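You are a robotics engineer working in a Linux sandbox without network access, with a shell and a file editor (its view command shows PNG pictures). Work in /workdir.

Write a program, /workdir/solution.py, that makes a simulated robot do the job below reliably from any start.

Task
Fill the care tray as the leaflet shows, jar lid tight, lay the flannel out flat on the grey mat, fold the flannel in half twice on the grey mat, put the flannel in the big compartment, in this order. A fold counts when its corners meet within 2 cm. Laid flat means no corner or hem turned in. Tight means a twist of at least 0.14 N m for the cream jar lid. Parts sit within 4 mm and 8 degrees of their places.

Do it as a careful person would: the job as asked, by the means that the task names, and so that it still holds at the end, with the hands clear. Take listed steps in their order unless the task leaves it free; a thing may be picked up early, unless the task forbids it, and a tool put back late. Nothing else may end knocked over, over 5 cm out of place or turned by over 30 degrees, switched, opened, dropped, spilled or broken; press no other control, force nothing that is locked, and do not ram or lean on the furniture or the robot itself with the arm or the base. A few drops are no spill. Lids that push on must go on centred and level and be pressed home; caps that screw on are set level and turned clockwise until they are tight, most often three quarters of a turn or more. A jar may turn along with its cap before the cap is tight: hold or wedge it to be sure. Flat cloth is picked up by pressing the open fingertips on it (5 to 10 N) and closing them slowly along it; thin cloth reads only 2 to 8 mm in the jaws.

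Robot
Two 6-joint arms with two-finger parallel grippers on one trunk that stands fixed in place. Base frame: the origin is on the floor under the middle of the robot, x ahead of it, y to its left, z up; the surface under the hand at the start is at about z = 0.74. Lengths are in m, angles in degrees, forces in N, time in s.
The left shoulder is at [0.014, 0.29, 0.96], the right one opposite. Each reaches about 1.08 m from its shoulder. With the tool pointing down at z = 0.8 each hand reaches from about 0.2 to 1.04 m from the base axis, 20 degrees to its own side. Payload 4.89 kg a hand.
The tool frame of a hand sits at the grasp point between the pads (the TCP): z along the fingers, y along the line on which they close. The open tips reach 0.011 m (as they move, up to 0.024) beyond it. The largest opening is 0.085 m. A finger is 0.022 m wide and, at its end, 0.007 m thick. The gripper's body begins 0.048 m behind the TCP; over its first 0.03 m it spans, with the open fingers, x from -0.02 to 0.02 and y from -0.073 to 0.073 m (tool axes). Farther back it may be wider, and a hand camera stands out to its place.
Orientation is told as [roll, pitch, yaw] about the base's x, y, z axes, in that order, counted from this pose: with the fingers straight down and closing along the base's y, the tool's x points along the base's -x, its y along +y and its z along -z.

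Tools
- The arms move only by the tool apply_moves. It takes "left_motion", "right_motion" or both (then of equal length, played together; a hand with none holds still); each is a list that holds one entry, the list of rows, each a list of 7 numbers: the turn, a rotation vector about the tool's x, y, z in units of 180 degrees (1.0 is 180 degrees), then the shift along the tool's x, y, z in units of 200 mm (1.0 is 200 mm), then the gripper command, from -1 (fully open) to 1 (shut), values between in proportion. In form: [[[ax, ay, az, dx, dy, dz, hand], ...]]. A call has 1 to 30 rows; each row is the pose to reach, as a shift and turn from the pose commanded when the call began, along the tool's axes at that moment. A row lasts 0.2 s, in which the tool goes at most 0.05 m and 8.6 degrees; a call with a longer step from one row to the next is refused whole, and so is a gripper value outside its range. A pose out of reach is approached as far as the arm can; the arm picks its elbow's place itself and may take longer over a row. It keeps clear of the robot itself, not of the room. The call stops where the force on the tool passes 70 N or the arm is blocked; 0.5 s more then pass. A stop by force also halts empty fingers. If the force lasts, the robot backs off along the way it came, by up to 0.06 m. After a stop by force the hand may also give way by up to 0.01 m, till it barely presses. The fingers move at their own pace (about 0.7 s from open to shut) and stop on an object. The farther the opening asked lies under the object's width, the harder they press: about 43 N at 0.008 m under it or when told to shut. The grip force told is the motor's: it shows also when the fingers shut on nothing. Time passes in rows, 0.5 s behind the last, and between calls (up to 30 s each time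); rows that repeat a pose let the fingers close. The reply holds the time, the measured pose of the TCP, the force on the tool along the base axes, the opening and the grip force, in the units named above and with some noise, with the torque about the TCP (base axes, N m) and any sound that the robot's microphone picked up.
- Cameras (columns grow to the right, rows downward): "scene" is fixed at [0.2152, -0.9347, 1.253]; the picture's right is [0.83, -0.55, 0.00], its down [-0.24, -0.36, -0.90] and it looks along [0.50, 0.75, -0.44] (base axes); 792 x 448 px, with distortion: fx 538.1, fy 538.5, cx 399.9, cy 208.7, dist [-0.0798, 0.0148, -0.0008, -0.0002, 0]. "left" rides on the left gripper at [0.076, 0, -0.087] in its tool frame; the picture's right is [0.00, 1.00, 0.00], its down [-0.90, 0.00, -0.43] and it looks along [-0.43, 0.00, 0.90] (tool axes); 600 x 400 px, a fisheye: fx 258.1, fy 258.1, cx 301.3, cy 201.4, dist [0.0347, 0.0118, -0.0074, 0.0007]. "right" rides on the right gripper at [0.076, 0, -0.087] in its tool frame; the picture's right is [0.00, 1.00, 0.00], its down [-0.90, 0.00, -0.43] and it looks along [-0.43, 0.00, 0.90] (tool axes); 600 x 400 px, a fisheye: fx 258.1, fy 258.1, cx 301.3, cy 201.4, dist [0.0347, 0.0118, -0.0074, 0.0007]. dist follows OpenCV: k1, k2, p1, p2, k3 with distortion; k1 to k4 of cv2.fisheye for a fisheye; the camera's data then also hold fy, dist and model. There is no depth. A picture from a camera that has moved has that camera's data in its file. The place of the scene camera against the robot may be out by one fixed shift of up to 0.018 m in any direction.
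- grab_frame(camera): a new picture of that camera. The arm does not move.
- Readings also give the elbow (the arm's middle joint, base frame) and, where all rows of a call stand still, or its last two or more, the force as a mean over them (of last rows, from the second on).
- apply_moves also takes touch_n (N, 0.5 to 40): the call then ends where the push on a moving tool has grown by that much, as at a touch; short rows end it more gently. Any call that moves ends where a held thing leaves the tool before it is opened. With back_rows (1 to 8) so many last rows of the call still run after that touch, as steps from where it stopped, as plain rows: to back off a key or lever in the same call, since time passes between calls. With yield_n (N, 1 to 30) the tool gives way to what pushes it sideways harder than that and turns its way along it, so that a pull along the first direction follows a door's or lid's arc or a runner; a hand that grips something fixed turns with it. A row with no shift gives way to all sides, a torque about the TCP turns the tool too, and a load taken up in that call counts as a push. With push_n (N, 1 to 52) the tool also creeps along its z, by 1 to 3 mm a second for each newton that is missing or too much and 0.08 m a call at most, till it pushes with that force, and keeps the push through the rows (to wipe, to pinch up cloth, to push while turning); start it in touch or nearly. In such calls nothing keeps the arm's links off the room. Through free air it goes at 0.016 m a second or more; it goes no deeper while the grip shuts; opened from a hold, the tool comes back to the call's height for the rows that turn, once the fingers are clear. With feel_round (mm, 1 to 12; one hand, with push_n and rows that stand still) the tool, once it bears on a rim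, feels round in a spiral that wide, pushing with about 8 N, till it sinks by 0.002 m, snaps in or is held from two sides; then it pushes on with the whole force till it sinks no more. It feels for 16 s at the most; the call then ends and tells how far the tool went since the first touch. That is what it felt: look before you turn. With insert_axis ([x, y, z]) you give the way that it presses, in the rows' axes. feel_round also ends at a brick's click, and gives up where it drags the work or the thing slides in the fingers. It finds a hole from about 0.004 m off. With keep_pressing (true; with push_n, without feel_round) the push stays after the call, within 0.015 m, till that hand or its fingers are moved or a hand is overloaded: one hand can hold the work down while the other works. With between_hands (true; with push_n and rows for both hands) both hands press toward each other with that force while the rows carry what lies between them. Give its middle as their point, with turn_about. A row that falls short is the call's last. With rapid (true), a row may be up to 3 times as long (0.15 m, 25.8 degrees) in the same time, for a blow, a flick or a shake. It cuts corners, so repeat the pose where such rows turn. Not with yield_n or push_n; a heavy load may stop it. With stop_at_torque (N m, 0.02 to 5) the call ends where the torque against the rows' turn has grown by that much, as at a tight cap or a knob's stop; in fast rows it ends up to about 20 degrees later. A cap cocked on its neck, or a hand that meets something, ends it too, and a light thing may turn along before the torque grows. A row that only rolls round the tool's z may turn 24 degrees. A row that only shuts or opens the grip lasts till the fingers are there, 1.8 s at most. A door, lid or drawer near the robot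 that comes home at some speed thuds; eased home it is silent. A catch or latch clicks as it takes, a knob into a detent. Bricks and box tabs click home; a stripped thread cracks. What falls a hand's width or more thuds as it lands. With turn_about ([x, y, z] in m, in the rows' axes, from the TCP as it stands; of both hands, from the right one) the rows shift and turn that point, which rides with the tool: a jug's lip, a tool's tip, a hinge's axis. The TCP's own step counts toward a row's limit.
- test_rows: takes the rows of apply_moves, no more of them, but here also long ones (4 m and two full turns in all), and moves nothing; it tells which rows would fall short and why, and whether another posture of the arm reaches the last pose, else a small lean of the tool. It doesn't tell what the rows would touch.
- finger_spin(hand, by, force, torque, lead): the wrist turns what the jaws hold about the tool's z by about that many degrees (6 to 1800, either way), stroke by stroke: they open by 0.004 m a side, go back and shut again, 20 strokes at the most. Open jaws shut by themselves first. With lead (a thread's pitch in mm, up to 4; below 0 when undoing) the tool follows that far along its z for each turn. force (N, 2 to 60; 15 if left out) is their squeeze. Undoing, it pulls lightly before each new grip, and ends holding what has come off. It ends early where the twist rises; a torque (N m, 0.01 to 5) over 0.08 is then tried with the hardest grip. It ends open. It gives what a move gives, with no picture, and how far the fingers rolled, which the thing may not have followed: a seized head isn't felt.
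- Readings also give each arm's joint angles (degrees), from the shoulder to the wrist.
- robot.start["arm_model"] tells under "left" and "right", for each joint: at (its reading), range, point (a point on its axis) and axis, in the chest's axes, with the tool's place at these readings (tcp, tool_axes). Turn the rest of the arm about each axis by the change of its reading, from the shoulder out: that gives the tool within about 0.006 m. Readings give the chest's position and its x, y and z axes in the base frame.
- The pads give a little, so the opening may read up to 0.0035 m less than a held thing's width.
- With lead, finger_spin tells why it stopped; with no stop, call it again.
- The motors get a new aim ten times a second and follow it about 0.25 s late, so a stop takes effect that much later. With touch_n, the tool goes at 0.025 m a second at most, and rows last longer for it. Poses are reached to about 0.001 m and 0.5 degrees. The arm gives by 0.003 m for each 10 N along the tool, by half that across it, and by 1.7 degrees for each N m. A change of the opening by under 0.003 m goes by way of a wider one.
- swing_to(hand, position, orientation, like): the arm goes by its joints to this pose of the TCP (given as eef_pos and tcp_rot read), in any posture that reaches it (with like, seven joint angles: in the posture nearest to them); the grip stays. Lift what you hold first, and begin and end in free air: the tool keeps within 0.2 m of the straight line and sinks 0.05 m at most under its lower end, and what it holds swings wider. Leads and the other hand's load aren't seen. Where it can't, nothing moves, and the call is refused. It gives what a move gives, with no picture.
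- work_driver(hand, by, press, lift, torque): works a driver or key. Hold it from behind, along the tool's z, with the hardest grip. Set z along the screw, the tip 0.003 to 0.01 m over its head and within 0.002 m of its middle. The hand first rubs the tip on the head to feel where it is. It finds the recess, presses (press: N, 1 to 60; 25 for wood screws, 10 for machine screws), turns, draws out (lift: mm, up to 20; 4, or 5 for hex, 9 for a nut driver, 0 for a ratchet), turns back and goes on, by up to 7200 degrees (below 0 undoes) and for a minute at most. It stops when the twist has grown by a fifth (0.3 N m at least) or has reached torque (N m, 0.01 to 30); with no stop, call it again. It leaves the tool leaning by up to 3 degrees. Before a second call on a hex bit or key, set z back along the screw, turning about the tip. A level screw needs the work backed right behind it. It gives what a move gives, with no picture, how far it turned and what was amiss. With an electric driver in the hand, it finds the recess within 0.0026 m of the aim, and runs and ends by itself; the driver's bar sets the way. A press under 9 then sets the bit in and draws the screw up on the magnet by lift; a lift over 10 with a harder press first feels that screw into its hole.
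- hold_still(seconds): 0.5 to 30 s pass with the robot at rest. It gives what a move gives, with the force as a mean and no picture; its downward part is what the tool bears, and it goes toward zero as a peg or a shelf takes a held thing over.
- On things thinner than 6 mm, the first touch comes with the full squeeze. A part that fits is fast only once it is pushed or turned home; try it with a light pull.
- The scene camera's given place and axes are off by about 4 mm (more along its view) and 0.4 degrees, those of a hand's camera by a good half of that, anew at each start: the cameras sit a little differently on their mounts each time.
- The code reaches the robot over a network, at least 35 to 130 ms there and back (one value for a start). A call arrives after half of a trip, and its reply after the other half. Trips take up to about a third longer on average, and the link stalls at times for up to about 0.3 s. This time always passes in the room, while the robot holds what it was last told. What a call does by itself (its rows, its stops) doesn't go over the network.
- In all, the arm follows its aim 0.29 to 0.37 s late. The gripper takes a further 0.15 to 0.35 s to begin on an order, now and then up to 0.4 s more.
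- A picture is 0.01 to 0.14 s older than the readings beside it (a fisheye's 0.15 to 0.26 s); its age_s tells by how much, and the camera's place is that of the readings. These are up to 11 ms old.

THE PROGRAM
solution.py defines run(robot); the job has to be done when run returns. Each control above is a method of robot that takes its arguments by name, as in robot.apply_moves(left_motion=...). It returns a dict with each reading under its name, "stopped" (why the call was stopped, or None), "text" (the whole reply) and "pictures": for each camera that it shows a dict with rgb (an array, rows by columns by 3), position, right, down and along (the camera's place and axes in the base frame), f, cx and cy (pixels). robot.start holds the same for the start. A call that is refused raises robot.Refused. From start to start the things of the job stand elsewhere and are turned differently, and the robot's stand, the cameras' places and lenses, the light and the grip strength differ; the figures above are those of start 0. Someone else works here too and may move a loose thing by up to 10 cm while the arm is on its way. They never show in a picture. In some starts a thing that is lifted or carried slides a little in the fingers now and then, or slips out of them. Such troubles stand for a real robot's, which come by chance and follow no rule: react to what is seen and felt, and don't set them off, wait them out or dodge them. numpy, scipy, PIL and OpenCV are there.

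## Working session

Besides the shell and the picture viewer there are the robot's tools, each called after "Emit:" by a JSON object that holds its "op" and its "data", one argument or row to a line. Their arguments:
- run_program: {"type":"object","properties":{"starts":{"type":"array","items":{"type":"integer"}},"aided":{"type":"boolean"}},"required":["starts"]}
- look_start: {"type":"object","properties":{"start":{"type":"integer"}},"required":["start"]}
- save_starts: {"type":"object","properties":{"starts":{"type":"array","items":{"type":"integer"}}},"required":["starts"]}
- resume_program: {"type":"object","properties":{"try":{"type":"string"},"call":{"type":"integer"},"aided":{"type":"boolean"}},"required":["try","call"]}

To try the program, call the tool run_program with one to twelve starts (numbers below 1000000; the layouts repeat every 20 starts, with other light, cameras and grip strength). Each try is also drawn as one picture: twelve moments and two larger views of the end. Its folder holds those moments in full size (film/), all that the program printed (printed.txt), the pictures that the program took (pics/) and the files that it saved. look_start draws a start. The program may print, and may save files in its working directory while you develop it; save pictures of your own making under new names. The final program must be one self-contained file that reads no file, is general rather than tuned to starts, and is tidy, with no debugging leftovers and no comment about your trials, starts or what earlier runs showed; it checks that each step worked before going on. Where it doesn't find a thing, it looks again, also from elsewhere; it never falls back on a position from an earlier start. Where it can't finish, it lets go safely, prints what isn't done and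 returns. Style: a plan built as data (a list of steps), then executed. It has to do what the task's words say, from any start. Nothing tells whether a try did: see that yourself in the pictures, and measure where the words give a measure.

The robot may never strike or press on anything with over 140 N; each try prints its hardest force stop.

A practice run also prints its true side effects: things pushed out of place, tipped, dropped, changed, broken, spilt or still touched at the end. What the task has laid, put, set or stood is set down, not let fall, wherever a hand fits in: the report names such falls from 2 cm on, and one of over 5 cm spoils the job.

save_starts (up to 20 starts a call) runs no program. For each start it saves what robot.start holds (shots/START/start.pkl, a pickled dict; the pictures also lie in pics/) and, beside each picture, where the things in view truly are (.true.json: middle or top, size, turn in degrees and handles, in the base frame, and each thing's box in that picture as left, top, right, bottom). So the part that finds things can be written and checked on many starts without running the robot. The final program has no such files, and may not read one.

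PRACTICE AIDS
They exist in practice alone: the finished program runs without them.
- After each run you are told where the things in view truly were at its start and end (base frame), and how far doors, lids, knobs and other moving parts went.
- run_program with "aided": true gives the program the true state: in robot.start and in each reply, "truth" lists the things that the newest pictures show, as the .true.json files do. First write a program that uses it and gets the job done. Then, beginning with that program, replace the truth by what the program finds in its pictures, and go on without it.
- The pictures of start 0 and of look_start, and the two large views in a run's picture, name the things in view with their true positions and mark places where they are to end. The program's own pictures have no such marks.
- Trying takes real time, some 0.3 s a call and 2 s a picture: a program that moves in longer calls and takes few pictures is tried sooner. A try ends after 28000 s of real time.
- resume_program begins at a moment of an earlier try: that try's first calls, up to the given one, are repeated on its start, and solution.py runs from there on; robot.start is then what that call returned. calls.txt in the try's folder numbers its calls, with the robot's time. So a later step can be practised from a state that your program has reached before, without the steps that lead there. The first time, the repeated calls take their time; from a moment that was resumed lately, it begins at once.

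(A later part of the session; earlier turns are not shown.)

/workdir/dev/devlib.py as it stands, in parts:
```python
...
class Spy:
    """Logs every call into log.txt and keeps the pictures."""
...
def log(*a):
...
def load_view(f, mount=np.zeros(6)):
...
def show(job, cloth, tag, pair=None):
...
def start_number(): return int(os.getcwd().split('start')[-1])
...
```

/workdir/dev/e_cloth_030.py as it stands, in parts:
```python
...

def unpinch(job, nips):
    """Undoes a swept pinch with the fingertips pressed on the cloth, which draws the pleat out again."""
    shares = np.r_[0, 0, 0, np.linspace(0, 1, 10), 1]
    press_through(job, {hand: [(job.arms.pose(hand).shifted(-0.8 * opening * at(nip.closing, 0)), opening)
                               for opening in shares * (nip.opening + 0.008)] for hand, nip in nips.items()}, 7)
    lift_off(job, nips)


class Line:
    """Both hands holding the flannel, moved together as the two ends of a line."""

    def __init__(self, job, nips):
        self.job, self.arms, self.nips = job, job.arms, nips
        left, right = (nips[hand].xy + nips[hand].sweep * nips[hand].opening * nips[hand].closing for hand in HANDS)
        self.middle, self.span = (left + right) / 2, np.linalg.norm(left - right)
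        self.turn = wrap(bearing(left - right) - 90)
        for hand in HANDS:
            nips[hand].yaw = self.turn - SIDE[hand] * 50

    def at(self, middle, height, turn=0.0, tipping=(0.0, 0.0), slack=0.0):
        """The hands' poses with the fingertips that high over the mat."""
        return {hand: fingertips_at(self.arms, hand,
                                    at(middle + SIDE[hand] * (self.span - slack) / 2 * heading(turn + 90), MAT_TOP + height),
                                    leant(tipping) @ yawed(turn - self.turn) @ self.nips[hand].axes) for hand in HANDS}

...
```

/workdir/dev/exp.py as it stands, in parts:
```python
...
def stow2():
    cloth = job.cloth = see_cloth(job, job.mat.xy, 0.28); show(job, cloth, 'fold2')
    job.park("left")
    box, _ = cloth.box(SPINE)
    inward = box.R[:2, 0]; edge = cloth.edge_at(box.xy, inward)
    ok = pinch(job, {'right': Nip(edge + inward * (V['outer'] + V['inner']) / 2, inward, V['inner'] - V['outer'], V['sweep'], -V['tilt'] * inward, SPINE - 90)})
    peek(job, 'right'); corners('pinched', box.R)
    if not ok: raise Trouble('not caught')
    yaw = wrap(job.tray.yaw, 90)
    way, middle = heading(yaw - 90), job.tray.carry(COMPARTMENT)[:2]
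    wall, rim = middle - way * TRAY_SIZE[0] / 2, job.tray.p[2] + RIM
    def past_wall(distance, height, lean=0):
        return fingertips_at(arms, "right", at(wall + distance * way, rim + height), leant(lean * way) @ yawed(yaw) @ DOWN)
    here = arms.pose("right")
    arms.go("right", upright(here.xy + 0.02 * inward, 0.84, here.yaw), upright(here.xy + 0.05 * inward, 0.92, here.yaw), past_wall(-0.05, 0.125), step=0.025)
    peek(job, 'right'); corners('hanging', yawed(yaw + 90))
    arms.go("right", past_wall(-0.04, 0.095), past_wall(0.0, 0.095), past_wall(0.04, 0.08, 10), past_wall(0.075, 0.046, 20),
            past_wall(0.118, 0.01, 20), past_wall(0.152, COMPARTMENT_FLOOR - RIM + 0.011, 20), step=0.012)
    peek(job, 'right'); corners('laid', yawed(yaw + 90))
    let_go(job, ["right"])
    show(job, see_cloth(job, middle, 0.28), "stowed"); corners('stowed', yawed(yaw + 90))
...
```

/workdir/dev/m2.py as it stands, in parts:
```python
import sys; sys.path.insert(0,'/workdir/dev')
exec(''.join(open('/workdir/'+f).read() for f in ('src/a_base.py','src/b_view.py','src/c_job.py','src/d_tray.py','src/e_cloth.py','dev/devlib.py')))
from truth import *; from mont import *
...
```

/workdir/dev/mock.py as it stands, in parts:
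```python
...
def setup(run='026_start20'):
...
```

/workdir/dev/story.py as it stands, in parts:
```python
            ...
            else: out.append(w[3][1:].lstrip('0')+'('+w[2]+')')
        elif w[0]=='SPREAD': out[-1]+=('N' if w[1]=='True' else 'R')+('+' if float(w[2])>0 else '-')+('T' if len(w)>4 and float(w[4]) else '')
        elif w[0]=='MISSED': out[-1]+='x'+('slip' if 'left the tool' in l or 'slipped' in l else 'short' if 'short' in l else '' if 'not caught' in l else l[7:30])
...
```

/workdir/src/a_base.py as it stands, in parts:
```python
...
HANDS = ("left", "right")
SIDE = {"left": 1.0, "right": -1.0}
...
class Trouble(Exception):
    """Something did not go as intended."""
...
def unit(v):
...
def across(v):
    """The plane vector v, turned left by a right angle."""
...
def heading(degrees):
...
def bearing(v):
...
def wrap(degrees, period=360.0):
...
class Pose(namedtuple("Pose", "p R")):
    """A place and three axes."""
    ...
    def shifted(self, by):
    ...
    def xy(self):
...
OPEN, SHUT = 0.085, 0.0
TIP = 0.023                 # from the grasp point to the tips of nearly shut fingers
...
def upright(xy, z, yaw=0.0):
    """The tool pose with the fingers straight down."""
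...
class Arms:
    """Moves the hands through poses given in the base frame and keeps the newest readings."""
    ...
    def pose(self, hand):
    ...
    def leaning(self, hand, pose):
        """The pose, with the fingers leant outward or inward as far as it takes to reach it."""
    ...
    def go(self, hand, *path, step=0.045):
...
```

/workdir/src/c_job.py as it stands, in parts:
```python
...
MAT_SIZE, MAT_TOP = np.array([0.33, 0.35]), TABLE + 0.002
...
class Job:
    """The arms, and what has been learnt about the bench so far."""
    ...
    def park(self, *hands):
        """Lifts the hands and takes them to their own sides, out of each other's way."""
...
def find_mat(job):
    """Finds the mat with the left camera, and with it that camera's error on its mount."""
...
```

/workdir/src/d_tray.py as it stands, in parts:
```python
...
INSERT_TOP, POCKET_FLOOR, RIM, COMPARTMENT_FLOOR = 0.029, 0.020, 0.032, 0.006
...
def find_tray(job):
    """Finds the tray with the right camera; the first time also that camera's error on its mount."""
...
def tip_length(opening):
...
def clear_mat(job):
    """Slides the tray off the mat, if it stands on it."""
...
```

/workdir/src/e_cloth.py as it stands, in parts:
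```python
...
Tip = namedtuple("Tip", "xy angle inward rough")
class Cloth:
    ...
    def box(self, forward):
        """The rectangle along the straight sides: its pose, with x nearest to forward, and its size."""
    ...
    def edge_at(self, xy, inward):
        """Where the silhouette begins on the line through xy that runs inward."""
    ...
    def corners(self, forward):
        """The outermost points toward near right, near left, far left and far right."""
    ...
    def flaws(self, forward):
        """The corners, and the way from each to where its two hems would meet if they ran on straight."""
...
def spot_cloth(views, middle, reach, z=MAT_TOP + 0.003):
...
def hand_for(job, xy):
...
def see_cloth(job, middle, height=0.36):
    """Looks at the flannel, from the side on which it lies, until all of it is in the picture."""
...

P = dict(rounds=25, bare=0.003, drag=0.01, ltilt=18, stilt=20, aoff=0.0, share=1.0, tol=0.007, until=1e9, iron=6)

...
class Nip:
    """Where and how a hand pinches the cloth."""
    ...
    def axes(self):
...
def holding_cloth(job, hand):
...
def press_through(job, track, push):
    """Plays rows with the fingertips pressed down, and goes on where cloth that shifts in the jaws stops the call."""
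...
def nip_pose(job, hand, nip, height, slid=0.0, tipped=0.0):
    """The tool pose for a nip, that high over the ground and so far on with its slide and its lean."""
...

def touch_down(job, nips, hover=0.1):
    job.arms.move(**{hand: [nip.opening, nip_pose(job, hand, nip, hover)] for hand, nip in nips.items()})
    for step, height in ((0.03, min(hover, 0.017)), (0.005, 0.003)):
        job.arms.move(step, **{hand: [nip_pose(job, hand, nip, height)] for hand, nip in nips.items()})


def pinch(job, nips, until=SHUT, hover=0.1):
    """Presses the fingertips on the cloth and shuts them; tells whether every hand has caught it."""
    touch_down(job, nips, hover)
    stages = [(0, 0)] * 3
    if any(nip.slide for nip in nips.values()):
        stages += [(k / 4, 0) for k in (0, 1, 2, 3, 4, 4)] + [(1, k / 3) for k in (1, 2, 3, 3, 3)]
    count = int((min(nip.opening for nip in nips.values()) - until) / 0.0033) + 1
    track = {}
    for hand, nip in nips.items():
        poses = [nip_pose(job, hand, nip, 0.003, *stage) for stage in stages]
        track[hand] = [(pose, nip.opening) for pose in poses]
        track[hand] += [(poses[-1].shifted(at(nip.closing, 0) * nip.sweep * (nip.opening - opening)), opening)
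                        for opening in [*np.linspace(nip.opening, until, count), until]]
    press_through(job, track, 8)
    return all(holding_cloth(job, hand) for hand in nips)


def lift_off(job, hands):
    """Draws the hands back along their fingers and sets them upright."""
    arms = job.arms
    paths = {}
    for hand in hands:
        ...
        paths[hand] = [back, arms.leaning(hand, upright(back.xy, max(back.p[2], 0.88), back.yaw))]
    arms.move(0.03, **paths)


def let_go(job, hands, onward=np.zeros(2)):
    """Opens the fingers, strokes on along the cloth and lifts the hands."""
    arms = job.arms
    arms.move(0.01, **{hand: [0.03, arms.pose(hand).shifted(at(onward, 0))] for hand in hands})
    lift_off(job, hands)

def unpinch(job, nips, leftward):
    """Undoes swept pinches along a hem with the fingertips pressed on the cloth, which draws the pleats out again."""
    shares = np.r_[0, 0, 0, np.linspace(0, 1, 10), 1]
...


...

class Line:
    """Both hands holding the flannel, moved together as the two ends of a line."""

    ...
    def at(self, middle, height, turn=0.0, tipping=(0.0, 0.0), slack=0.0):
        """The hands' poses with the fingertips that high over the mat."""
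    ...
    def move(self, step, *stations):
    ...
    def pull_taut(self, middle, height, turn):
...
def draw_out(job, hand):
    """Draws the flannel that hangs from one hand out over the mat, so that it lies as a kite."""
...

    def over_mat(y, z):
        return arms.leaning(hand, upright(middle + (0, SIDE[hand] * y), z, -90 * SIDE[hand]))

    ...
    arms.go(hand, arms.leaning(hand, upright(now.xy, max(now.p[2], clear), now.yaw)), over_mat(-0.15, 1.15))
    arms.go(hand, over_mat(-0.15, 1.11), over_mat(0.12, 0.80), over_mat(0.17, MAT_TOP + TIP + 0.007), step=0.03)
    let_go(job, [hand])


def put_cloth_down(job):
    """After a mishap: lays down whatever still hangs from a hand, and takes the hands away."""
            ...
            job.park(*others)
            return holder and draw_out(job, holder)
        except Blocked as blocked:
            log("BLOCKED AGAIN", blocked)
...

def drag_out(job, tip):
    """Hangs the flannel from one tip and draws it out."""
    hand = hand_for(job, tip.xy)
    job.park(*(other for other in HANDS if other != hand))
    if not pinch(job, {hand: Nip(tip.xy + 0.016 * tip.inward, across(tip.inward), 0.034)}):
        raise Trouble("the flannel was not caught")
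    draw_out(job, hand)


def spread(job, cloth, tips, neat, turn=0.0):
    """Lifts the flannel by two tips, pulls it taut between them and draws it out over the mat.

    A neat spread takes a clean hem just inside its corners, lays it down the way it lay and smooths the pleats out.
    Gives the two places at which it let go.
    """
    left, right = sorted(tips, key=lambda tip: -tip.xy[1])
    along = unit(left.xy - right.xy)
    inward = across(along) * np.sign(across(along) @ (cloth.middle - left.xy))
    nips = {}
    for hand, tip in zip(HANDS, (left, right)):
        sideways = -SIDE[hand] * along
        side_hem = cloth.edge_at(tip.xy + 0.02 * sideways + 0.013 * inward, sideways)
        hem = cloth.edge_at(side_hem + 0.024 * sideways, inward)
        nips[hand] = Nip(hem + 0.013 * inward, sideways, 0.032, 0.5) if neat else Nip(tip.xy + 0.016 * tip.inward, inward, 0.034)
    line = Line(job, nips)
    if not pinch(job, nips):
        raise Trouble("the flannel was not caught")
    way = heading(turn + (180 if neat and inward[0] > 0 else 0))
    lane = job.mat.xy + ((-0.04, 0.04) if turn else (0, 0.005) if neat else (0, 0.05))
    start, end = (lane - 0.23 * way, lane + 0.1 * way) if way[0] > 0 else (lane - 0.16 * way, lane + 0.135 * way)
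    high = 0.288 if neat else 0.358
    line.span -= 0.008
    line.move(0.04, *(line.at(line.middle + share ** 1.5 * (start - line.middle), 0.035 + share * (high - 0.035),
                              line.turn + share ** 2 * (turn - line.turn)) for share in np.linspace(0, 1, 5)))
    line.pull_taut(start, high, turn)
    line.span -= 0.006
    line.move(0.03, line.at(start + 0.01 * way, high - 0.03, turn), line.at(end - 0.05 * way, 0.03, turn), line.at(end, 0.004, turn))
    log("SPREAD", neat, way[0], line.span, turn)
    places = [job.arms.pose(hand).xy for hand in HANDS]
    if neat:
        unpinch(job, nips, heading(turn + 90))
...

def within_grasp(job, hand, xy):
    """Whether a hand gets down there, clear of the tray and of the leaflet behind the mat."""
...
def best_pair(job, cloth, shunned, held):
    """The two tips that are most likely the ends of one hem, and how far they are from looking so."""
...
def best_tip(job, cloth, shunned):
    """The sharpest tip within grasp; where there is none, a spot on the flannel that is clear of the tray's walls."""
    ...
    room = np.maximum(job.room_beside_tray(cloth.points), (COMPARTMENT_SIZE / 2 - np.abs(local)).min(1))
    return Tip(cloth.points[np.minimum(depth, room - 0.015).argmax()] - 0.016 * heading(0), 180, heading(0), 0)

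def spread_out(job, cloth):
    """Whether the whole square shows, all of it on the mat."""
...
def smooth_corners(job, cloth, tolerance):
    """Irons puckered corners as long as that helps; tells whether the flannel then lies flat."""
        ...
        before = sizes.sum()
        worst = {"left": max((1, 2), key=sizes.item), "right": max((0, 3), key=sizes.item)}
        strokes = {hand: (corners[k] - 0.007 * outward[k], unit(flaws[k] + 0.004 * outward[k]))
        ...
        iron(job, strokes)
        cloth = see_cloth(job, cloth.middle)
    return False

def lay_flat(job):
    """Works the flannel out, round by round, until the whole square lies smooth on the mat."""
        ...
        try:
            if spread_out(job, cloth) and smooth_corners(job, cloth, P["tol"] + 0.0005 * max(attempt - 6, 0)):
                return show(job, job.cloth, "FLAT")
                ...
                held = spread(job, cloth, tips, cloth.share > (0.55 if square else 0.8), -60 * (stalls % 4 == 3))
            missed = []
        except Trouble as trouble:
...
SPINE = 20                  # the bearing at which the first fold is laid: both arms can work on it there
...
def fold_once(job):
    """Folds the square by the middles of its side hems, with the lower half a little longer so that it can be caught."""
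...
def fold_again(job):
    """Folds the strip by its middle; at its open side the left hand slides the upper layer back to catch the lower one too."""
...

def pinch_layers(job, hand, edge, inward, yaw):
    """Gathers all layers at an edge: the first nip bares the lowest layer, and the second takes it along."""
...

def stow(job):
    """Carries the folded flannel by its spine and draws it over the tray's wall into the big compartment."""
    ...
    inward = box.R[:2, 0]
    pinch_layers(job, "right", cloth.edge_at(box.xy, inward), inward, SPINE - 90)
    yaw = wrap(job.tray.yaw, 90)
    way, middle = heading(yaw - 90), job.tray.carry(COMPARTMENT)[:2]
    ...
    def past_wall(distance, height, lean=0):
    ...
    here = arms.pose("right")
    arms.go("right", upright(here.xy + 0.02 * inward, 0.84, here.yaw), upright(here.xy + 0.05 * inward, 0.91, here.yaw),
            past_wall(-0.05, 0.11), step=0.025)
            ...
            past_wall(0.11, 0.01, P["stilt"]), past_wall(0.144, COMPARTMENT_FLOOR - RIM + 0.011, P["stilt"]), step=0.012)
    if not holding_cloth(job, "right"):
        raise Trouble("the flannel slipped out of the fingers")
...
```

View /workdir/view/a.png

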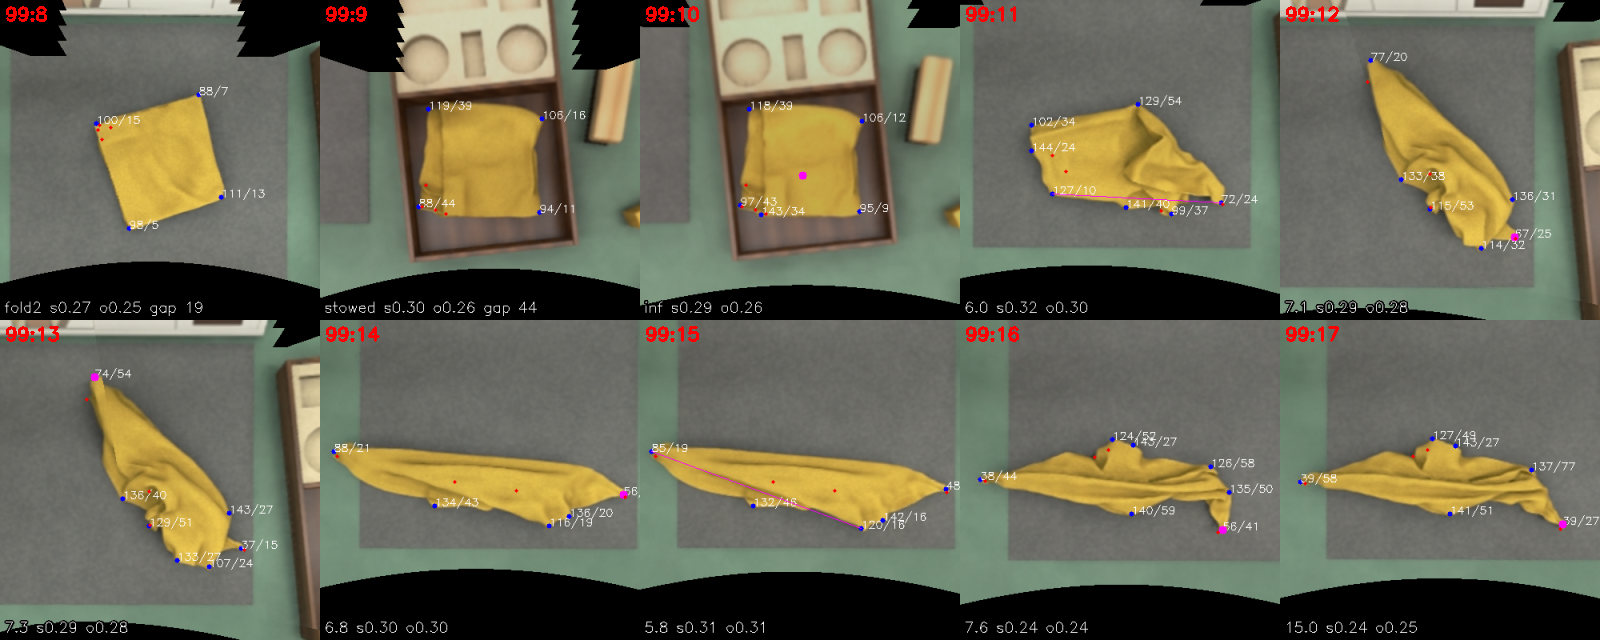

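```bash
cd /workdir; for f in $(grep -l "left the tool" runs/0[12]*/log.txt runs/03*/log.txt); do n=$(grep -c "^MISSED.*left the tool\|^TROUBLE.*left the tool\|^BLOCKED.*left the tool" $f); [ $n -ge 1 ] && echo "$f $n"; done; for f in runs/*_start63/log.txt runs/*_start78/log.txt; do echo $f; grep -v "pic\|SHOW" $f | grep -B2 "^MISSED.*left the tool\|^TROUBLE.*left the tool" | grep "^#" | cut -c1-215 | head -10; done
```

```text
runs/010_start0/log.txt 1
runs/010_start18/log.txt 1
runs/010_start3/log.txt 1
runs/017_start20/log.txt 1
runs/017_start21/log.txt 1
runs/017_start23/log.txt 1
runs/017_start24/log.txt 1
runs/017_start26/log.txt 3
runs/017_start28/log.txt 3
runs/017_start30/log.txt 4
runs/017_start32/log.txt 5
runs/017_start35/log.txt 4
runs/017_start38/log.txt 1
runs/024_start20/log.txt 1
runs/028_start42/log.txt 3
runs/028_start47/log.txt 2
runs/029_start47/log.txt 1
runs/029_start53/log.txt 1
runs/029_start55/log.txt 1
runs/030_start60/log.txt 1
runs/030_start63/log.txt 6
runs/030_start69/log.txt 1
runs/030_start72/log.txt 1
runs/030_start78/log.txt 1
runs/032_start81/log.txt 1
runs/032_start83/log.txt 1
runs/032_start84/log.txt 3
runs/032_start93/log.txt 1
runs/032_start99/log.txt 6
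runs/030_start63/log.txt
#135 apply t=377 {'push_n': 8} l [0.6426, 0.0512, 0.7682] [-0.6, -0.3, -46.0] F[-4.1, -7.7, 5.9] w0.0021 r [0.8104, -0.1113, 0.7675] [-0.6, 0.2, 134.2] F[3.1, 4.3, 7.5] w0.0087
#136 apply t=378  l [0.6341, 0.0603, 0.8404] [0.2, 0.0, -47.3] F[-0.3, -0.6, 0.3] w0.0000 r [0.7849, -0.1061, 0.8384] [0.6, 0.1, 132.3] F[0.2, -0.4, -0.2] w0.0086 stopped in row 5 (left hand): the held thing left th
#148 apply t=414 {'push_n': 8} l [0.8449, 0.0951, 0.7677] [-0.2, 0.2, 18.3] F[-1.6, 0.5, 7.4] w0.0051
#149 apply t=418  l [0.7027, -0.0719, 1.1135] [1.9, -1.4, -68.2] F[0.9, 0.3, -0.7] w0.0000 stopped in row 18 (left hand): the held thing left the tool; the commanded pose is now the measured one
#157 apply t=438 {'push_n': 8} l [0.7462, -0.0918, 0.7676] [0.1, -0.3, -40.4] F[1.5, -0.5, 7.2] w0.0033
#158 apply t=440  l [0.7364, -0.0946, 1.0002] [0.2, -0.2, -47.1] F[1.1, 0.3, -0.9] w0.0000 stopped in row 8 (left hand): the held thing left the tool; the commanded pose is now the measured one
#168 apply t=463 {'push_n': 8} l [0.6061, 0.0153, 0.7682] [-0.1, -0.7, -29.2] F[-1.7, -1.6, 6.7] w0.0076
#169 apply t=466  l [0.6435, -0.0618, 1.0763] [1.2, -0.8, -64.8] F[0.9, 0.2, 0.0] w0.0001 stopped in row 12 (left hand): the held thing left the tool; the commanded pose is now the measured one
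#179 apply t=487 {'push_n': 8} l [0.6141, -0.1305, 0.7672] [0.1, -0.1, 29.3] F[-0.7, 3.8, 8.1] w0.0020
#180 apply t=490  l [0.6235, -0.127, 1.0144] [0.1, -0.5, 4.1] F[0.5, 0.5, -0.6] w0.0001 stopped in row 10 (left hand): the held thing left the tool; the commanded pose is now the measured one
runs/030_start78/log.txt
#224 apply t=590 {'push_n': 8} l [0.7656, 0.182, 0.7685] [-0.3, -0.1, 44.1] F[2.6, -0.6, 8.6] w0.0010
#225 apply t=594  l [0.6667, 0.0184, 1.0872] [-0.1, 0.3, -45.2] F[-1.2, -1.1, -0.5] w0.0000 stopped in row 18 (left hand): the held thing left the tool; the commanded pose is now the measured one
```

```bash
cd /workdir && for s in 26 30 32 35; do f=runs/017_start$s/log.txt; echo $f; grep -v "pic\|SHOW" $f | grep -B2 "^MISSED.*left the tool\|^TROUBLE.*left the tool" | grep "^#" | sed 's/\[[-0-9. ,]*\] F/F/g; s/the held thing.*//' | cut -c1-170 | head -8; done; grep -v "pic\|SHOW" runs/032_start99/log.txt | grep "^#17[0-7] " | cut -c1-220
```

```text
runs/017_start26/log.txt
runs/017_start30/log.txt
#318 apply t=891 {'push_n': 7} l [0.7132, 0.164, 0.7677] F[-1.0, -0.6, 7.4] w0.0070 r [0.7125, -0.0713, 0.7674] F[-3.1, 0.1, 5.9] w0.0022
#319 apply t=892  l [0.7117, 0.1645, 0.7955] F[-0.2, -0.1, 0.6] w0.0000 r [0.7135, -0.0723, 0.7971] F[0.0, 0.3, -0.2] w0.0022 stopped in row 4 (left hand): 
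runs/017_start32/log.txt
runs/017_start35/log.txt
#170 apply t=417  l [0.593, 0.1593, 0.7687] [0.3, -0.1, -93.2] F[-0.1, 0.8, 3.1] w0.0340 r [0.5812, -0.0323, 0.7682] [-0.2, 0.0, 86.9] F[0.7, 0.3, -0.2] w0.0334
#171 apply t=427 {'push_n': 8} l [0.5946, 0.1609, 0.7683] [0.2, -0.1, -93.1] F[0.7, -1.8, 6.7] w0.0035 r [0.5847, -0.0297, 0.7685] [-0.3, -0.4, 86.9] F[3.9, 0.1, 7.8] w0.0027
#172 apply t=428  l [0.5904, 0.1614, 0.8234] [-0.8, 0.4, -92.9] F[3.1, 0.5, -3.9] w0.0025 r [0.5787, -0.0239, 0.8231] [0.6, 0.4, 87.3] F[3.1, -0.2, -4.5] w0.0011 stopped in row 4 (right hand): the held thing left the too
#173 apply t=430  r [0.5756, -0.0231, 0.8266] [0.2, 0.2, 87.5] F[0.2, 0.4, -0.2] w0.0294
#174 apply t=433  r [0.4769, -0.3829, 1.0203] [0.3, 0.0, -0.2] F[-0.6, -0.1, 0.7] w0.0294
#175 apply t=436  l [0.6177, -0.0142, 1.1332] [-1.4, -0.4, -90.0] F[-0.9, -3.3, -54.6] w0.0019
#176 apply t=438  r [0.477, -0.3834, 1.0199] [0.1, 0.2, -0.1] F[-0.8, 0.7, -1.2] w0.0294
#177 apply t=439  l [0.6196, -0.0059, 1.1766] [0.7, -0.5, -90.0] F[-0.3, -0.7, -0.3] w0.0000 r [0.4743, -0.3922, 1.0309] [0.1, 0.2, -0.1] F[-0.3, -0.6, -0.8] w0.0294 stopped in row 3 (left hand): the held thing left the 
```

```bash
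cd /workdir && grep -v "SHOW" runs/032_start99/log.txt | grep "^#1\(5[5-9]\|6[0-9]\) " | cut -c1-170; echo; grep "^mat" runs/030_start63/log.txt; grep "^#1\(1[5-9]\|2[0-9]\|3[0-4]\) \|CYCLE" runs/030_start63/log.txt | cut -c1-170
```

```text
#155 pic right FL [[0.524, -0.178, 0.758], [0.56, -0.153, 0.764], [0.533, -0.148, 0.762], [0.529, -0.165, 0.756]] open 0.26 top 0.774
#156 apply t=381  r [0.5856, -0.2254, 0.8719] [0.2, 0.1, -0.1] F[0.0, -0.2, -0.5] w0.0339
#157 apply t=383  r [0.5885, -0.2233, 0.7851] [0.1, -0.2, -0.1] F[0.6, -0.3, 0.0] w0.0339
#158 apply t=384  r [0.5881, -0.2239, 0.7725] [-0.2, -0.1, -0.1] F[1.0, 0.7, 4.8] w0.0339
#159 apply t=388 {'push_n': 8} r [0.5877, -0.2247, 0.774] [0.0, 0.1, 0.2] F[0.4, 0.0, 1.9] w0.0035 stopped in row 13 (right hand): the held thing left the tool; the comma
#160 apply t=389 {'push_n': 8} r [0.5881, -0.2241, 0.7735] [-0.1, 0.0, 0.2] F[-0.3, -1.8, 8.7] w0.0039
#161 apply t=394  r [0.6209, 0.3231, 1.1447] [-17.0, -21.3, 92.9] F[-0.3, 0.0, 0.5] w0.0037
#162 apply t=398  r [0.618, 0.006, 0.7748] [-0.2, -0.2, 90.1] F[-1.6, 1.7, 2.7] w0.0028
#163 apply t=400  r [0.6171, 0.0053, 0.7738] [-0.1, -0.2, 90.1] F[-0.1, -0.6, 1.2] w0.0298
#164 apply t=401  r [0.6167, 0.0085, 0.8824] [0.0, 0.1, 90.1] F[-0.4, 0.6, -0.2] w0.0298
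#165 apply t=405  r [0.4813, -0.3881, 1.0192] [0.2, 0.1, 0.1] F[0.1, -0.2, -0.4] w0.0298
#166 apply t=408  l [0.6812, 0.1236, 1.0088] [-0.1, 0.1, -0.1] F[0.5, 0.6, 0.1] w0.0853
#167 pic left FL [[0.568, -0.043, 0.746], [0.56, 0.034, 0.75], [0.609, 0.153, 0.743], [0.629, 0.17, 0.743]] open 0.3 top 0.794
#168 apply t=414  l [0.5894, 0.1632, 0.869] [0.0, 0.1, -92.8] F[0.4, -0.2, -0.1] w0.0340 r [0.5839, -0.0288, 0.865] [-0.1, 0.2, 86.9] F[-0.1, -0.2, -0.2] w0.0334
#169 apply t=415  l [0.5964, 0.1632, 0.7823] [-0.1, 0.1, -92.8] F[0.5, -0.4, -0.2] w0.0340 r [0.5842, -0.0287, 0.7818] [-0.2, 0.0, 86.9] F[0.2, 0.1, 0.0] w0.0334

mat [0.728, -0.0046, 0.742] 0.0168 [-0.0012, 0.0023, -0.0043, 0.0001, 0.0014, -0.0032]
CYCLE 0.006 30
CYCLE 0.002 30
#115 apply t=308  l [0.8293, 0.1649, 0.8818] [0.1, -0.1, -87.8] F[0.3, -0.3, 0.3] w0.0296 r [0.8287, -0.0767, 0.8783] [0.0, 0.0, 92.0] F[0.3, 0.4, -0.6] w0.0303
#116 apply t=312  r [0.4784, -0.4841, 1.0185] [0.1, -0.3, 0.1] F[0.0, 0.0, -0.4] w0.0303
#117 apply t=316  l [0.7258, 0.0245, 1.0104] [0.4, -0.1, -0.2] F[-0.3, 0.5, -1.0] w0.0849
#118 pic left FL [[0.743, 0.22, 0.741], [0.653, 0.032, 0.743], [0.817, -0.13, 0.747], [0.764, 0.087, 0.746]] open 0.69 top 0.764
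#119 apply t=322  l [0.8333, 0.1646, 0.8617] [-0.2, -0.2, -90.3] F[-0.4, 0.7, 0.0] w0.0343 r [0.8256, -0.0901, 0.8643] [0.0, -0.1, 89.6] F[-0.1, -0.1, 0.3] w0.0343
#120 apply t=324  l [0.833, 0.1596, 0.7833] [-0.1, 0.2, -90.8] F[-1.0, -0.3, 0.2] w0.0343 r [0.8271, -0.0895, 0.7838] [0.0, -0.1, 89.6] F[-1.1, 0.5, -0.6] w0.0343
#121 apply t=326  l [0.8327, 0.1668, 0.7689] [0.3, -0.1, -90.3] F[0.6, 0.3, 0.0] w0.0343 r [0.8276, -0.0891, 0.7676] [0.0, -0.1, 89.6] F[0.0, -0.6, -0.7] w0.0343
#122 apply t=328 {'push_n': 8} l [0.8311, 0.1662, 0.7675] [-0.4, -0.1, -90.4] F[1.1, 0.2, 1.9] w0.0208 r [0.8254, -0.0884, 0.7675] [0.7, 0.1, 89.9] F[-1.2, -0.2, 4.3] w0.
#123 apply t=336 {'push_n': 8} l [0.8322, 0.1661, 0.7675] [-0.1, -0.2, -90.4] F[-5.2, 0.4, 9.0] w0.0038 r [0.8271, -0.0887, 0.7674] [0.0, 0.2, 89.3] F[-4.5, -0.2, 7.6] w0
#124 apply t=340  l [0.4965, 0.1693, 1.115] [0.5, -0.2, -88.9] F[-0.5, 0.5, 0.5] w0.0034 r [0.4973, -0.0784, 1.1159] [-0.1, -0.2, 91.2] F[0.1, 0.1, -0.2] w0.0020
#125 apply t=343 {'touch_n': 2.5} l [0.4965, 0.1841, 1.1198] [0.1, 0.0, -88.9] F[0.4, -2.1, -0.7] w0.0034 r [0.4985, -0.0959, 1.1216] [-0.2, -0.3, 91.3] F[-0.6, 1.6, -0.3
#126 apply t=348  l [0.8277, 0.1841, 0.7691] [0.1, 0.0, -89.0] F[0.3, -1.5, -0.3] w0.0034 r [0.8264, -0.0934, 0.7672] [0.3, 0.0, 90.7] F[-6.2, 1.5, 13.1] w0.0020
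#127 apply t=350  l [0.8276, 0.1842, 0.7693] [0.1, 0.0, -88.9] F[-0.1, 0.4, 0.8] w0.0303 r [0.8263, -0.0933, 0.7675] [0.2, 0.0, 90.7] F[0.2, 0.2, -0.2] w0.0296
#128 apply t=352  l [0.8298, 0.1823, 0.8797] [0.1, 0.0, -88.9] F[0.6, -0.5, 1.4] w0.0301 r [0.8259, -0.0955, 0.8785] [0.1, 0.0, 90.7] F[0.1, -0.6, -0.5] w0.0296
#129 apply t=355  r [0.4781, -0.4855, 1.0171] [0.1, -0.3, -0.1] F[-0.3, 0.1, 0.0] w0.0296
#130 apply t=360  l [0.726, 0.0274, 1.0122] [0.1, -0.2, 0.1] F[-0.7, 0.5, -0.8] w0.0853
#131 pic left FL [[0.755, 0.235, 0.741], [0.652, 0.035, 0.743], [0.806, -0.132, 0.745], [0.754, 0.091, 0.746]] open 0.72 top 0.761
#132 apply t=366  l [0.642, 0.0523, 0.8645] [0.0, 0.0, -45.7] F[0.0, 0.4, -0.1] w0.0340 r [0.811, -0.1107, 0.8718] [0.1, 0.3, 134.3] F[0.7, -0.3, -0.2] w0.0341
#133 apply t=368  l [0.6414, 0.055, 0.7823] [0.0, 0.0, -45.7] F[0.0, 0.9, 0.1] w0.0340 r [0.8067, -0.1122, 0.7788] [-0.1, -0.4, 134.3] F[-0.1, -0.9, -0.1] w0.0341
#134 apply t=370  l [0.6447, 0.0541, 0.7676] [-0.1, 0.1, -46.2] F[0.1, 0.1, 0.3] w0.0340 r [0.809, -0.1129, 0.7677] [-0.2, 0.1, 134.3] F[0.8, -0.7, 0.4] w0.0341
```

```bash
cd /workdir && cp src/e_cloth.py dev/e_cloth_032.py && python3 - <<'EOF'
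import re
s = open('src/e_cloth.py').read()
def sub(a, b):
    global s
    assert s.count(a) == 1, (s.count(a), a)
    s = s.replace(a, b)
def between(a, b, new):
    global s
    i = s.index(a); j = s.index(b, i) if b else len(s)
    s = s[:i] + new + s[j:]
sub('P = dict(rounds=25, bare=0.003, drag=0.01, ltilt=18, stilt=20, aoff=0.0, share=1.0, tol=0.007, until=1e9, iron=6)',
    'P = dict(rounds=25, bare=0.003, drag=0.01, ltilt=18, stilt=15, aoff=0.0, share=1.0, tol=0.007, until=1e9, iron=6, gentle=True)')
between('def pinch(job', 'def lift_off', '''def pinch(job, nips):
    """Presses the fingertips on the cloth and shuts them on it."""
    touch_down(job, nips)
    stages = [(0, 0)] * 3
    if any(nip.slide for nip in nips.values()):
        stages += [(k / 4, 0) for k in (0, 1, 2, 3, 4, 4)] + [(1, k / 3) for k in (1, 2, 3, 3, 3)]
    count = int(min(nip.opening for nip in nips.values()) / 0.0033) + 1
    track = {}
    for hand, nip in nips.items():
        poses = [nip_pose(job, hand, nip, 0.003, *stage) for stage in stages]
        track[hand] = [(pose, nip.opening) for pose in poses]
        track[hand] += [(poses[-1].shifted(at(nip.closing, 0) * nip.sweep * (nip.opening - opening)), opening)
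                        for opening in [*np.linspace(nip.opening, SHUT, count), SHUT]]
    press_through(job, track, 8)
    if not all(holding_cloth(job, hand) for hand in nips):
        raise Trouble("the flannel was not caught")


''')
sub('''def touch_down(job, nips, hover=0.1):
    job.arms.move(**{hand: [nip.opening, nip_pose(job, hand, nip, hover)] for hand, nip in nips.items()})
    for step, height in ((0.03, min(hover, 0.017)), (0.005, 0.003)):''', '''def touch_down(job, nips):
    job.arms.move(**{hand: [nip.opening, nip_pose(job, hand, nip, 0.1)] for hand, nip in nips.items()})
    for step, height in ((0.03, 0.017), (0.005, 0.003)):''')
sub('''    arms.move(0.03, **paths)


def let_go''', '''    try:
        arms.move(0.03, **paths)
    except Blocked:         # cloth that clings to an open finger stops the call as it comes off
        arms.move(0.03, **paths)


def let_go''')
between('def unpinch', 'class Line', '''def unpinch(job, nips):
    """Undoes swept pinches with the fingertips pressed on the cloth, which draws the pleats out again."""
    track = {}
    for hand, nip in nips.items():
        now = job.arms.pose(hand)
        outward = -at(unit((now.R @ nip.axes.T @ at(nip.closing, 0))[:2]), 0)
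        track[hand] = [(now.shifted(0.8 * opening * outward), opening)
                       for opening in np.r_[0, 0, 0, np.linspace(0, 1, 10), 1] * (nip.opening + 0.008)]
    press_through(job, track, 7)
    lift_off(job, nips)


def iron(job, hand, corner, way):
    """Smooths a corner: one fingertip stays put while the other strokes outward."""
    nip = Nip(corner - 0.052 * way, way, 0.012, yaw=-30 * SIDE[hand])
    touch_down(job, {hand: nip})
    now = job.arms.pose(hand)
    openings = np.r_[[nip.opening] * 3, np.linspace(nip.opening, 0.072, 16), 0.072]
    press_through(job, {hand: [(now.shifted(at(way * (opening - nip.opening) / 2, tip_length(opening) - tip_length(nip.opening))), opening)
                               for opening in openings]}, P["iron"])
    lift_off(job, [hand])


''')
sub('''        return arms.leaning(hand, upright(middle + (0, SIDE[hand] * y), z, -90 * SIDE[hand]))''',
    '''        return arms.leaning(hand, upright(middle + (0, SIDE[hand] * y), z))''')
sub('''over_mat(0.17, MAT_TOP + TIP + 0.007), step=0.03)
    let_go(job, [hand])
''', '''over_mat(0.17, MAT_TOP + TIP + 0.007), step=0.03)
''')
sub('''            return holder and draw_out(job, holder)
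''', '''            if holder:
                draw_out(job, holder)
                let_go(job, [holder])
            return
''')
between('def drag_out', 'def within_grasp', '''def drag_out(job, tip):
    """Hangs the flannel from one tip and draws it out, with that tip ahead."""
    hand = hand_for(job, tip.xy)
    job.park(*(other for other in HANDS if other != hand))
    yaw = np.clip(wrap(bearing(-SIDE[hand] * tip.inward) - 90), -145, 145)
    nips = {hand: Nip(tip.xy + 0.027 * tip.inward, -SIDE[hand] * heading(yaw + 90), 0.032, 0.5, yaw=yaw)}
    pinch(job, nips)
    draw_out(job, hand)
    unpinch(job, nips)


def spread(job, cloth, tips, neat, turn=0.0, flip=False):
    """Lifts the flannel by two tips, pulls it taut between them and draws it out over the mat.

    A neat spread takes a clean hem just inside its corners. Gives the two places at which it let go.
    """
    left, right = sorted(tips, key=lambda tip: -tip.xy[1])
    along = unit(left.xy - right.xy)
    inward = across(along) * np.sign(across(along) @ (cloth.middle - left.xy))
    nips = {}
    old = not neat and not P["gentle"]
    for hand, tip in zip(HANDS, (left, right)):
        sideways = -SIDE[hand] * along
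        if neat:
            side_hem = cloth.edge_at(tip.xy + 0.02 * sideways + 0.013 * inward, sideways)
            nips[hand] = Nip(cloth.edge_at(side_hem + 0.024 * sideways, inward) + 0.013 * inward, sideways, 0.032, 0.5)
        elif old:
            nips[hand] = Nip(tip.xy + 0.016 * tip.inward, inward, 0.034)
        else:
            nips[hand] = Nip(tip.xy + 0.027 * unit(tip.inward + 0.3 * sideways), unit(tip.inward + sideways), 0.032, 0.5)
    line = Line(job, nips)
    pinch(job, nips)
    way = heading(turn + (180 if (inward[0] > 0) != flip and not old else 0))
    lane = job.mat.xy + ((-0.03, 0.02) if turn else (0, 0.005) if neat else (0, 0.05))
    back, ahead = (0.2 if turn else 0.23, 0.1) if way[0] > 0 else (0.16, 0.135 if neat else 0.19)
    start, end = lane - back * way, lane + ahead * way
    high = 0.288 if neat else 0.358
    line.span -= 0.008
    line.move(0.04, *(line.at(line.middle + share ** 1.5 * (start - line.middle), 0.035 + share * (high - 0.035),
                              line.turn + share ** 2 * (turn - line.turn)) for share in np.linspace(0, 1, 5)))
    line.pull_taut(start, high, turn)
    line.span -= 0.006
    line.move(0.03, line.at(start + 0.01 * way, high - 0.03, turn), line.at(end - 0.05 * way, 0.03, turn), line.at(end, 0.005, turn))
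    log("SPREAD", neat, way[0], line.span, turn, flip)
    places = [job.arms.pose(hand).xy for hand in HANDS]
    if flip or old:
        let_go(job, HANDS)
    else:
        unpinch(job, nips)
    return places


''')
sub('.argmax()] - 0.016 * heading(0), 180, heading(0), 0)', '.argmax()] - 0.027 * heading(90), 180, heading(90), 0)')
between('        worst = {"left"', '        cloth = see_cloth(job, cloth.middle)\n    return False', '''        strokes = {k: (corners[k] - 0.007 * outward[k], unit(flaws[k] + 0.004 * outward[k]))
                   for k in (1, 2, 3, 0) if sizes[k] >= min(0.005, sizes.max())}
        show(job, cloth, "iron" + ",".join("%d" % (1e3 * size) for size in sizes),
             [Tip(xy + reach * way, 0, 0, 0) for xy, way in strokes.values() for reach in (-0.054, 0.012)])
        if 1 not in strokes and 2 not in strokes:
            job.park("left")
        for k, stroke in strokes.items():
            iron(job, "left" if k in (1, 2) else "right", *stroke)
''')
between('            if spread_out(job, cloth) and smooth', '            missed = []', '''            whole = spread_out(job, cloth)
            if whole and smooth_corners(job, cloth, P["tol"] + 0.0005 * max(attempt - 6, 0)):
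                return show(job, job.cloth, "FLAT")
            cloth = job.cloth
            cost, tips = best_pair(job, cloth, shunned, held)
            if cost > 9 or cloth.share < 0.3:
                tips = [best_tip(job, cloth, shunned)]
            show(job, cloth, "%.1f" % cost, tips)
            stalls = stalls + 1 if cloth.share > 0.8 else 0
            if len(tips) == 1:
                held = drag_out(job, *tips)
            else:
                square = all(abs(tip.angle - 90) < 20 for tip in tips)
                stuck = stalls % 4 == 3
                held = spread(job, cloth, tips, cloth.share > (0.55 if square else 0.8), -50 * (stuck and not whole), stuck and whole)
''')
sub('''    if not pinch(job, nips):
        raise Trouble("the flannel was not caught")
    high, start''', '''    pinch(job, nips)
    high, start''')
between('def pinch_layers', 'def stow', '')
sub('''    pinch_layers(job, "right", cloth.edge_at(box.xy, inward), inward, SPINE - 90)
''', '''    pinch(job, {"right": Nip(cloth.edge_at(box.xy, inward) + 0.0055 * inward, inward, 0.023, 0.5, -8 * inward, SPINE - 90)})
''')
between('    arms.go("right", upright(here.xy + 0.02', '    if not holding_cloth(job, "right")', '''    arms.go("right", upright(here.xy + 0.02 * inward, 0.84, here.yaw), upright(here.xy + 0.05 * inward, 0.92, here.yaw),
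            past_wall(-0.05, 0.125), step=0.025)
    arms.go("right", past_wall(-0.04, 0.095), past_wall(0.0, 0.095), past_wall(0.04, 0.08, P["stilt"] / 2), past_wall(0.075, 0.046, P["stilt"]),
            past_wall(0.116, 0.01, P["stilt"]), past_wall(0.149, COMPARTMENT_FLOOR - RIM + 0.011, P["stilt"]), step=0.012)
''')
open('src/e_cloth.py', 'w').write(s)
t = open('dev/story.py').read()
t = t.replace("+('T' if len(w)>4 and float(w[4]) else '')", "+('T' if len(w)>4 and float(w[4]) else '')+('F' if len(w)>5 and w[5]=='True' else '')")
open('dev/story.py', 'w').write(t)
EOF
cat > dev/t6.py <<'EOF'
def run(robot):
    robot = Spy(robot); job = Job(Arms(robot)); n = start_number()
    try:
        find_mat(job); log('mat', job.mat.p, job.mat.yaw, job.mount_error['left'])
        find_tray(job); clear_mat(job); log('tray', job.tray.p, job.tray.yaw, job.mount_error['right'])
        P['until'] = 400; P['gentle'] = n % 3 != 0
        log('CYCLE', P['gentle'])
        try:
            lay_flat(job); fold_once(job); fold_again(job); stow(job)
        except Trouble as e:
            log('TROUBLE', e); STORY.append('TROUBLE %s' % e); put_cloth_down(job)
    except Trouble as e: print('TROUBLE', e); log('TROUBLE', e)
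EOF
dev/mk t6; cat dev/mock.py dev/m1.py
```

```text
import sys, os, glob, pickle; sys.path.insert(0, '/workdir'); sys.path.insert(0, '/workdir/dev')
os.makedirs('/tmp/mock_start20', exist_ok=True); os.chdir('/tmp/mock_start20')
from solution import *
import solution, truth as T
class Mock:
    class Refused(Exception): pass
    def __init__(s):
        s.start = dict(T.start(0)); s.r = {k: v for k, v in s.start.items() if k not in ('pictures', 'truth')}; s.truth = {}; s.n = 0; s.pic = None
    def apply_moves(s, **kw):
        for h in HANDS:
            if h + '_motion' in kw:
                rows = np.array(kw[h + '_motion'][0]); assert 1 <= len(rows) <= 30, len(rows)
                o = Pose(np.array(s.r[h + '_eef_pos']), Rotation.from_euler('xyz', s.r[h + '_tcp_rot'], degrees=True).as_matrix() @ DOWN); prev = o
                for r in rows:
                    p = o @ Pose(r[3:6] * 0.2, turned(r[:3] * np.pi)); assert np.linalg.norm(p.p - prev.p) <= 0.05 and angle_between(p.R, prev.R) <= 8.6 and abs(r[6]) <= 1; prev = p
                s.r[h + '_eef_pos'] = p.p; s.r[h + '_tcp_rot'] = Rotation.from_matrix(p.R @ DOWN).as_euler('xyz', degrees=True); s.r[h + '_width'] = max(0.002, (1 - r[6]) / 2 * OPEN)
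                if VERB: print(h[0], len(rows), np.round(p.p, 3), np.round(s.r[h + '_tcp_rot']), round(s.r[h + '_width'], 3), {k: v for k, v in kw.items() if 'motion' not in k} or '')
        return dict(s.r, stopped=None, text='')
    def grab_frame(s, camera): return {'pictures': {camera: s.pic}}
VERB = False
def setup(run='026_start20'):
    m = Mock(); job = Job(Arms(m)); job.mat = Pose(np.array([0.628, 0.045, MAT_TOP]), np.eye(3)); job.tray = Pose(np.array([0.859, -0.38, TABLE]), yawed(-175))
    return m, job
def cloth_of(f):
    v = load_view(f); return spot_cloth([v], np.array([0.62, 0.05]), 0.3)
import sys; sys.path.insert(0,'/workdir/dev')
exec(open('/workdir/src/a_base.py').read()+open('/workdir/src/b_view.py').read()+open('/workdir/dev/devlib.py').read())
from truth import *; from mont import *
def sview(i,h):
    d=start(i); tool=Pose(np.array(d[h+'_eef_pos']),Rotation.from_euler('xyz',d[h+'_tcp_rot'],degrees=True).as_matrix()@DOWN)
    return View(d['pictures'][h],tool,OPEN)
```

```bash
cd /workdir && cat > /tmp/m.py <<'EOF'
exec(open('/workdir/dev/mock.py').read())
m, job = setup()
L = [l.split() for l in open('/workdir/runs/032_start82/log.txt') if l.startswith('SHOW')]
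cl = [spot_cloth([load_view('/workdir/runs/032_start82/p%03d.pkl' % int(w[1]))], np.array([0.72, 0.05 + 0.2 * (k == 0)]), 0.3) for k, w in enumerate(L[:7])]
job.mat = Pose(np.array([0.728, 0.045, MAT_TOP]), np.eye(3))
solution.see_cloth = lambda *a: job.cloth; solution.show = lambda *a: None; solution.find_tray_again = lambda *a: None
VERB = True
drag_out(job, best_tip(job, cl[0], lambda t: 0)); print('--')
c, tips = best_pair(job, cl[1], lambda t: 0, None); spread(job, cl[1], tips, False); print('--')
VERB = False
c, tips = best_pair(job, cl[2], lambda t: 0, None); spread(job, cl[2], tips, True); spread(job, cl[2], tips, True, -50); spread(job, cl[2], tips, True, 0, True)
job.cloth = cl[3]; print(smooth_corners(job, cl[3], 0.001)); fold_once.__call__
job.cloth = cl[5]; stow(job); print('ok')
EOF
python3 /tmp/m.py | awk 'NR%9==1 || /--|ok|True|False/' | cut -c1-110 | head -50
```

```text
r 4 [ 0.48  -0.435  1.02 ] [0. 0. 0.] 0.085 
--
l 13 [0.498 0.206 1.123] [  0.   0. -18.] 0.002 
r 14 [ 0.844 -0.114  0.77 ] [ 0.  0. 30.] 0.04 {'push_n': 7}
--
False
ok
```

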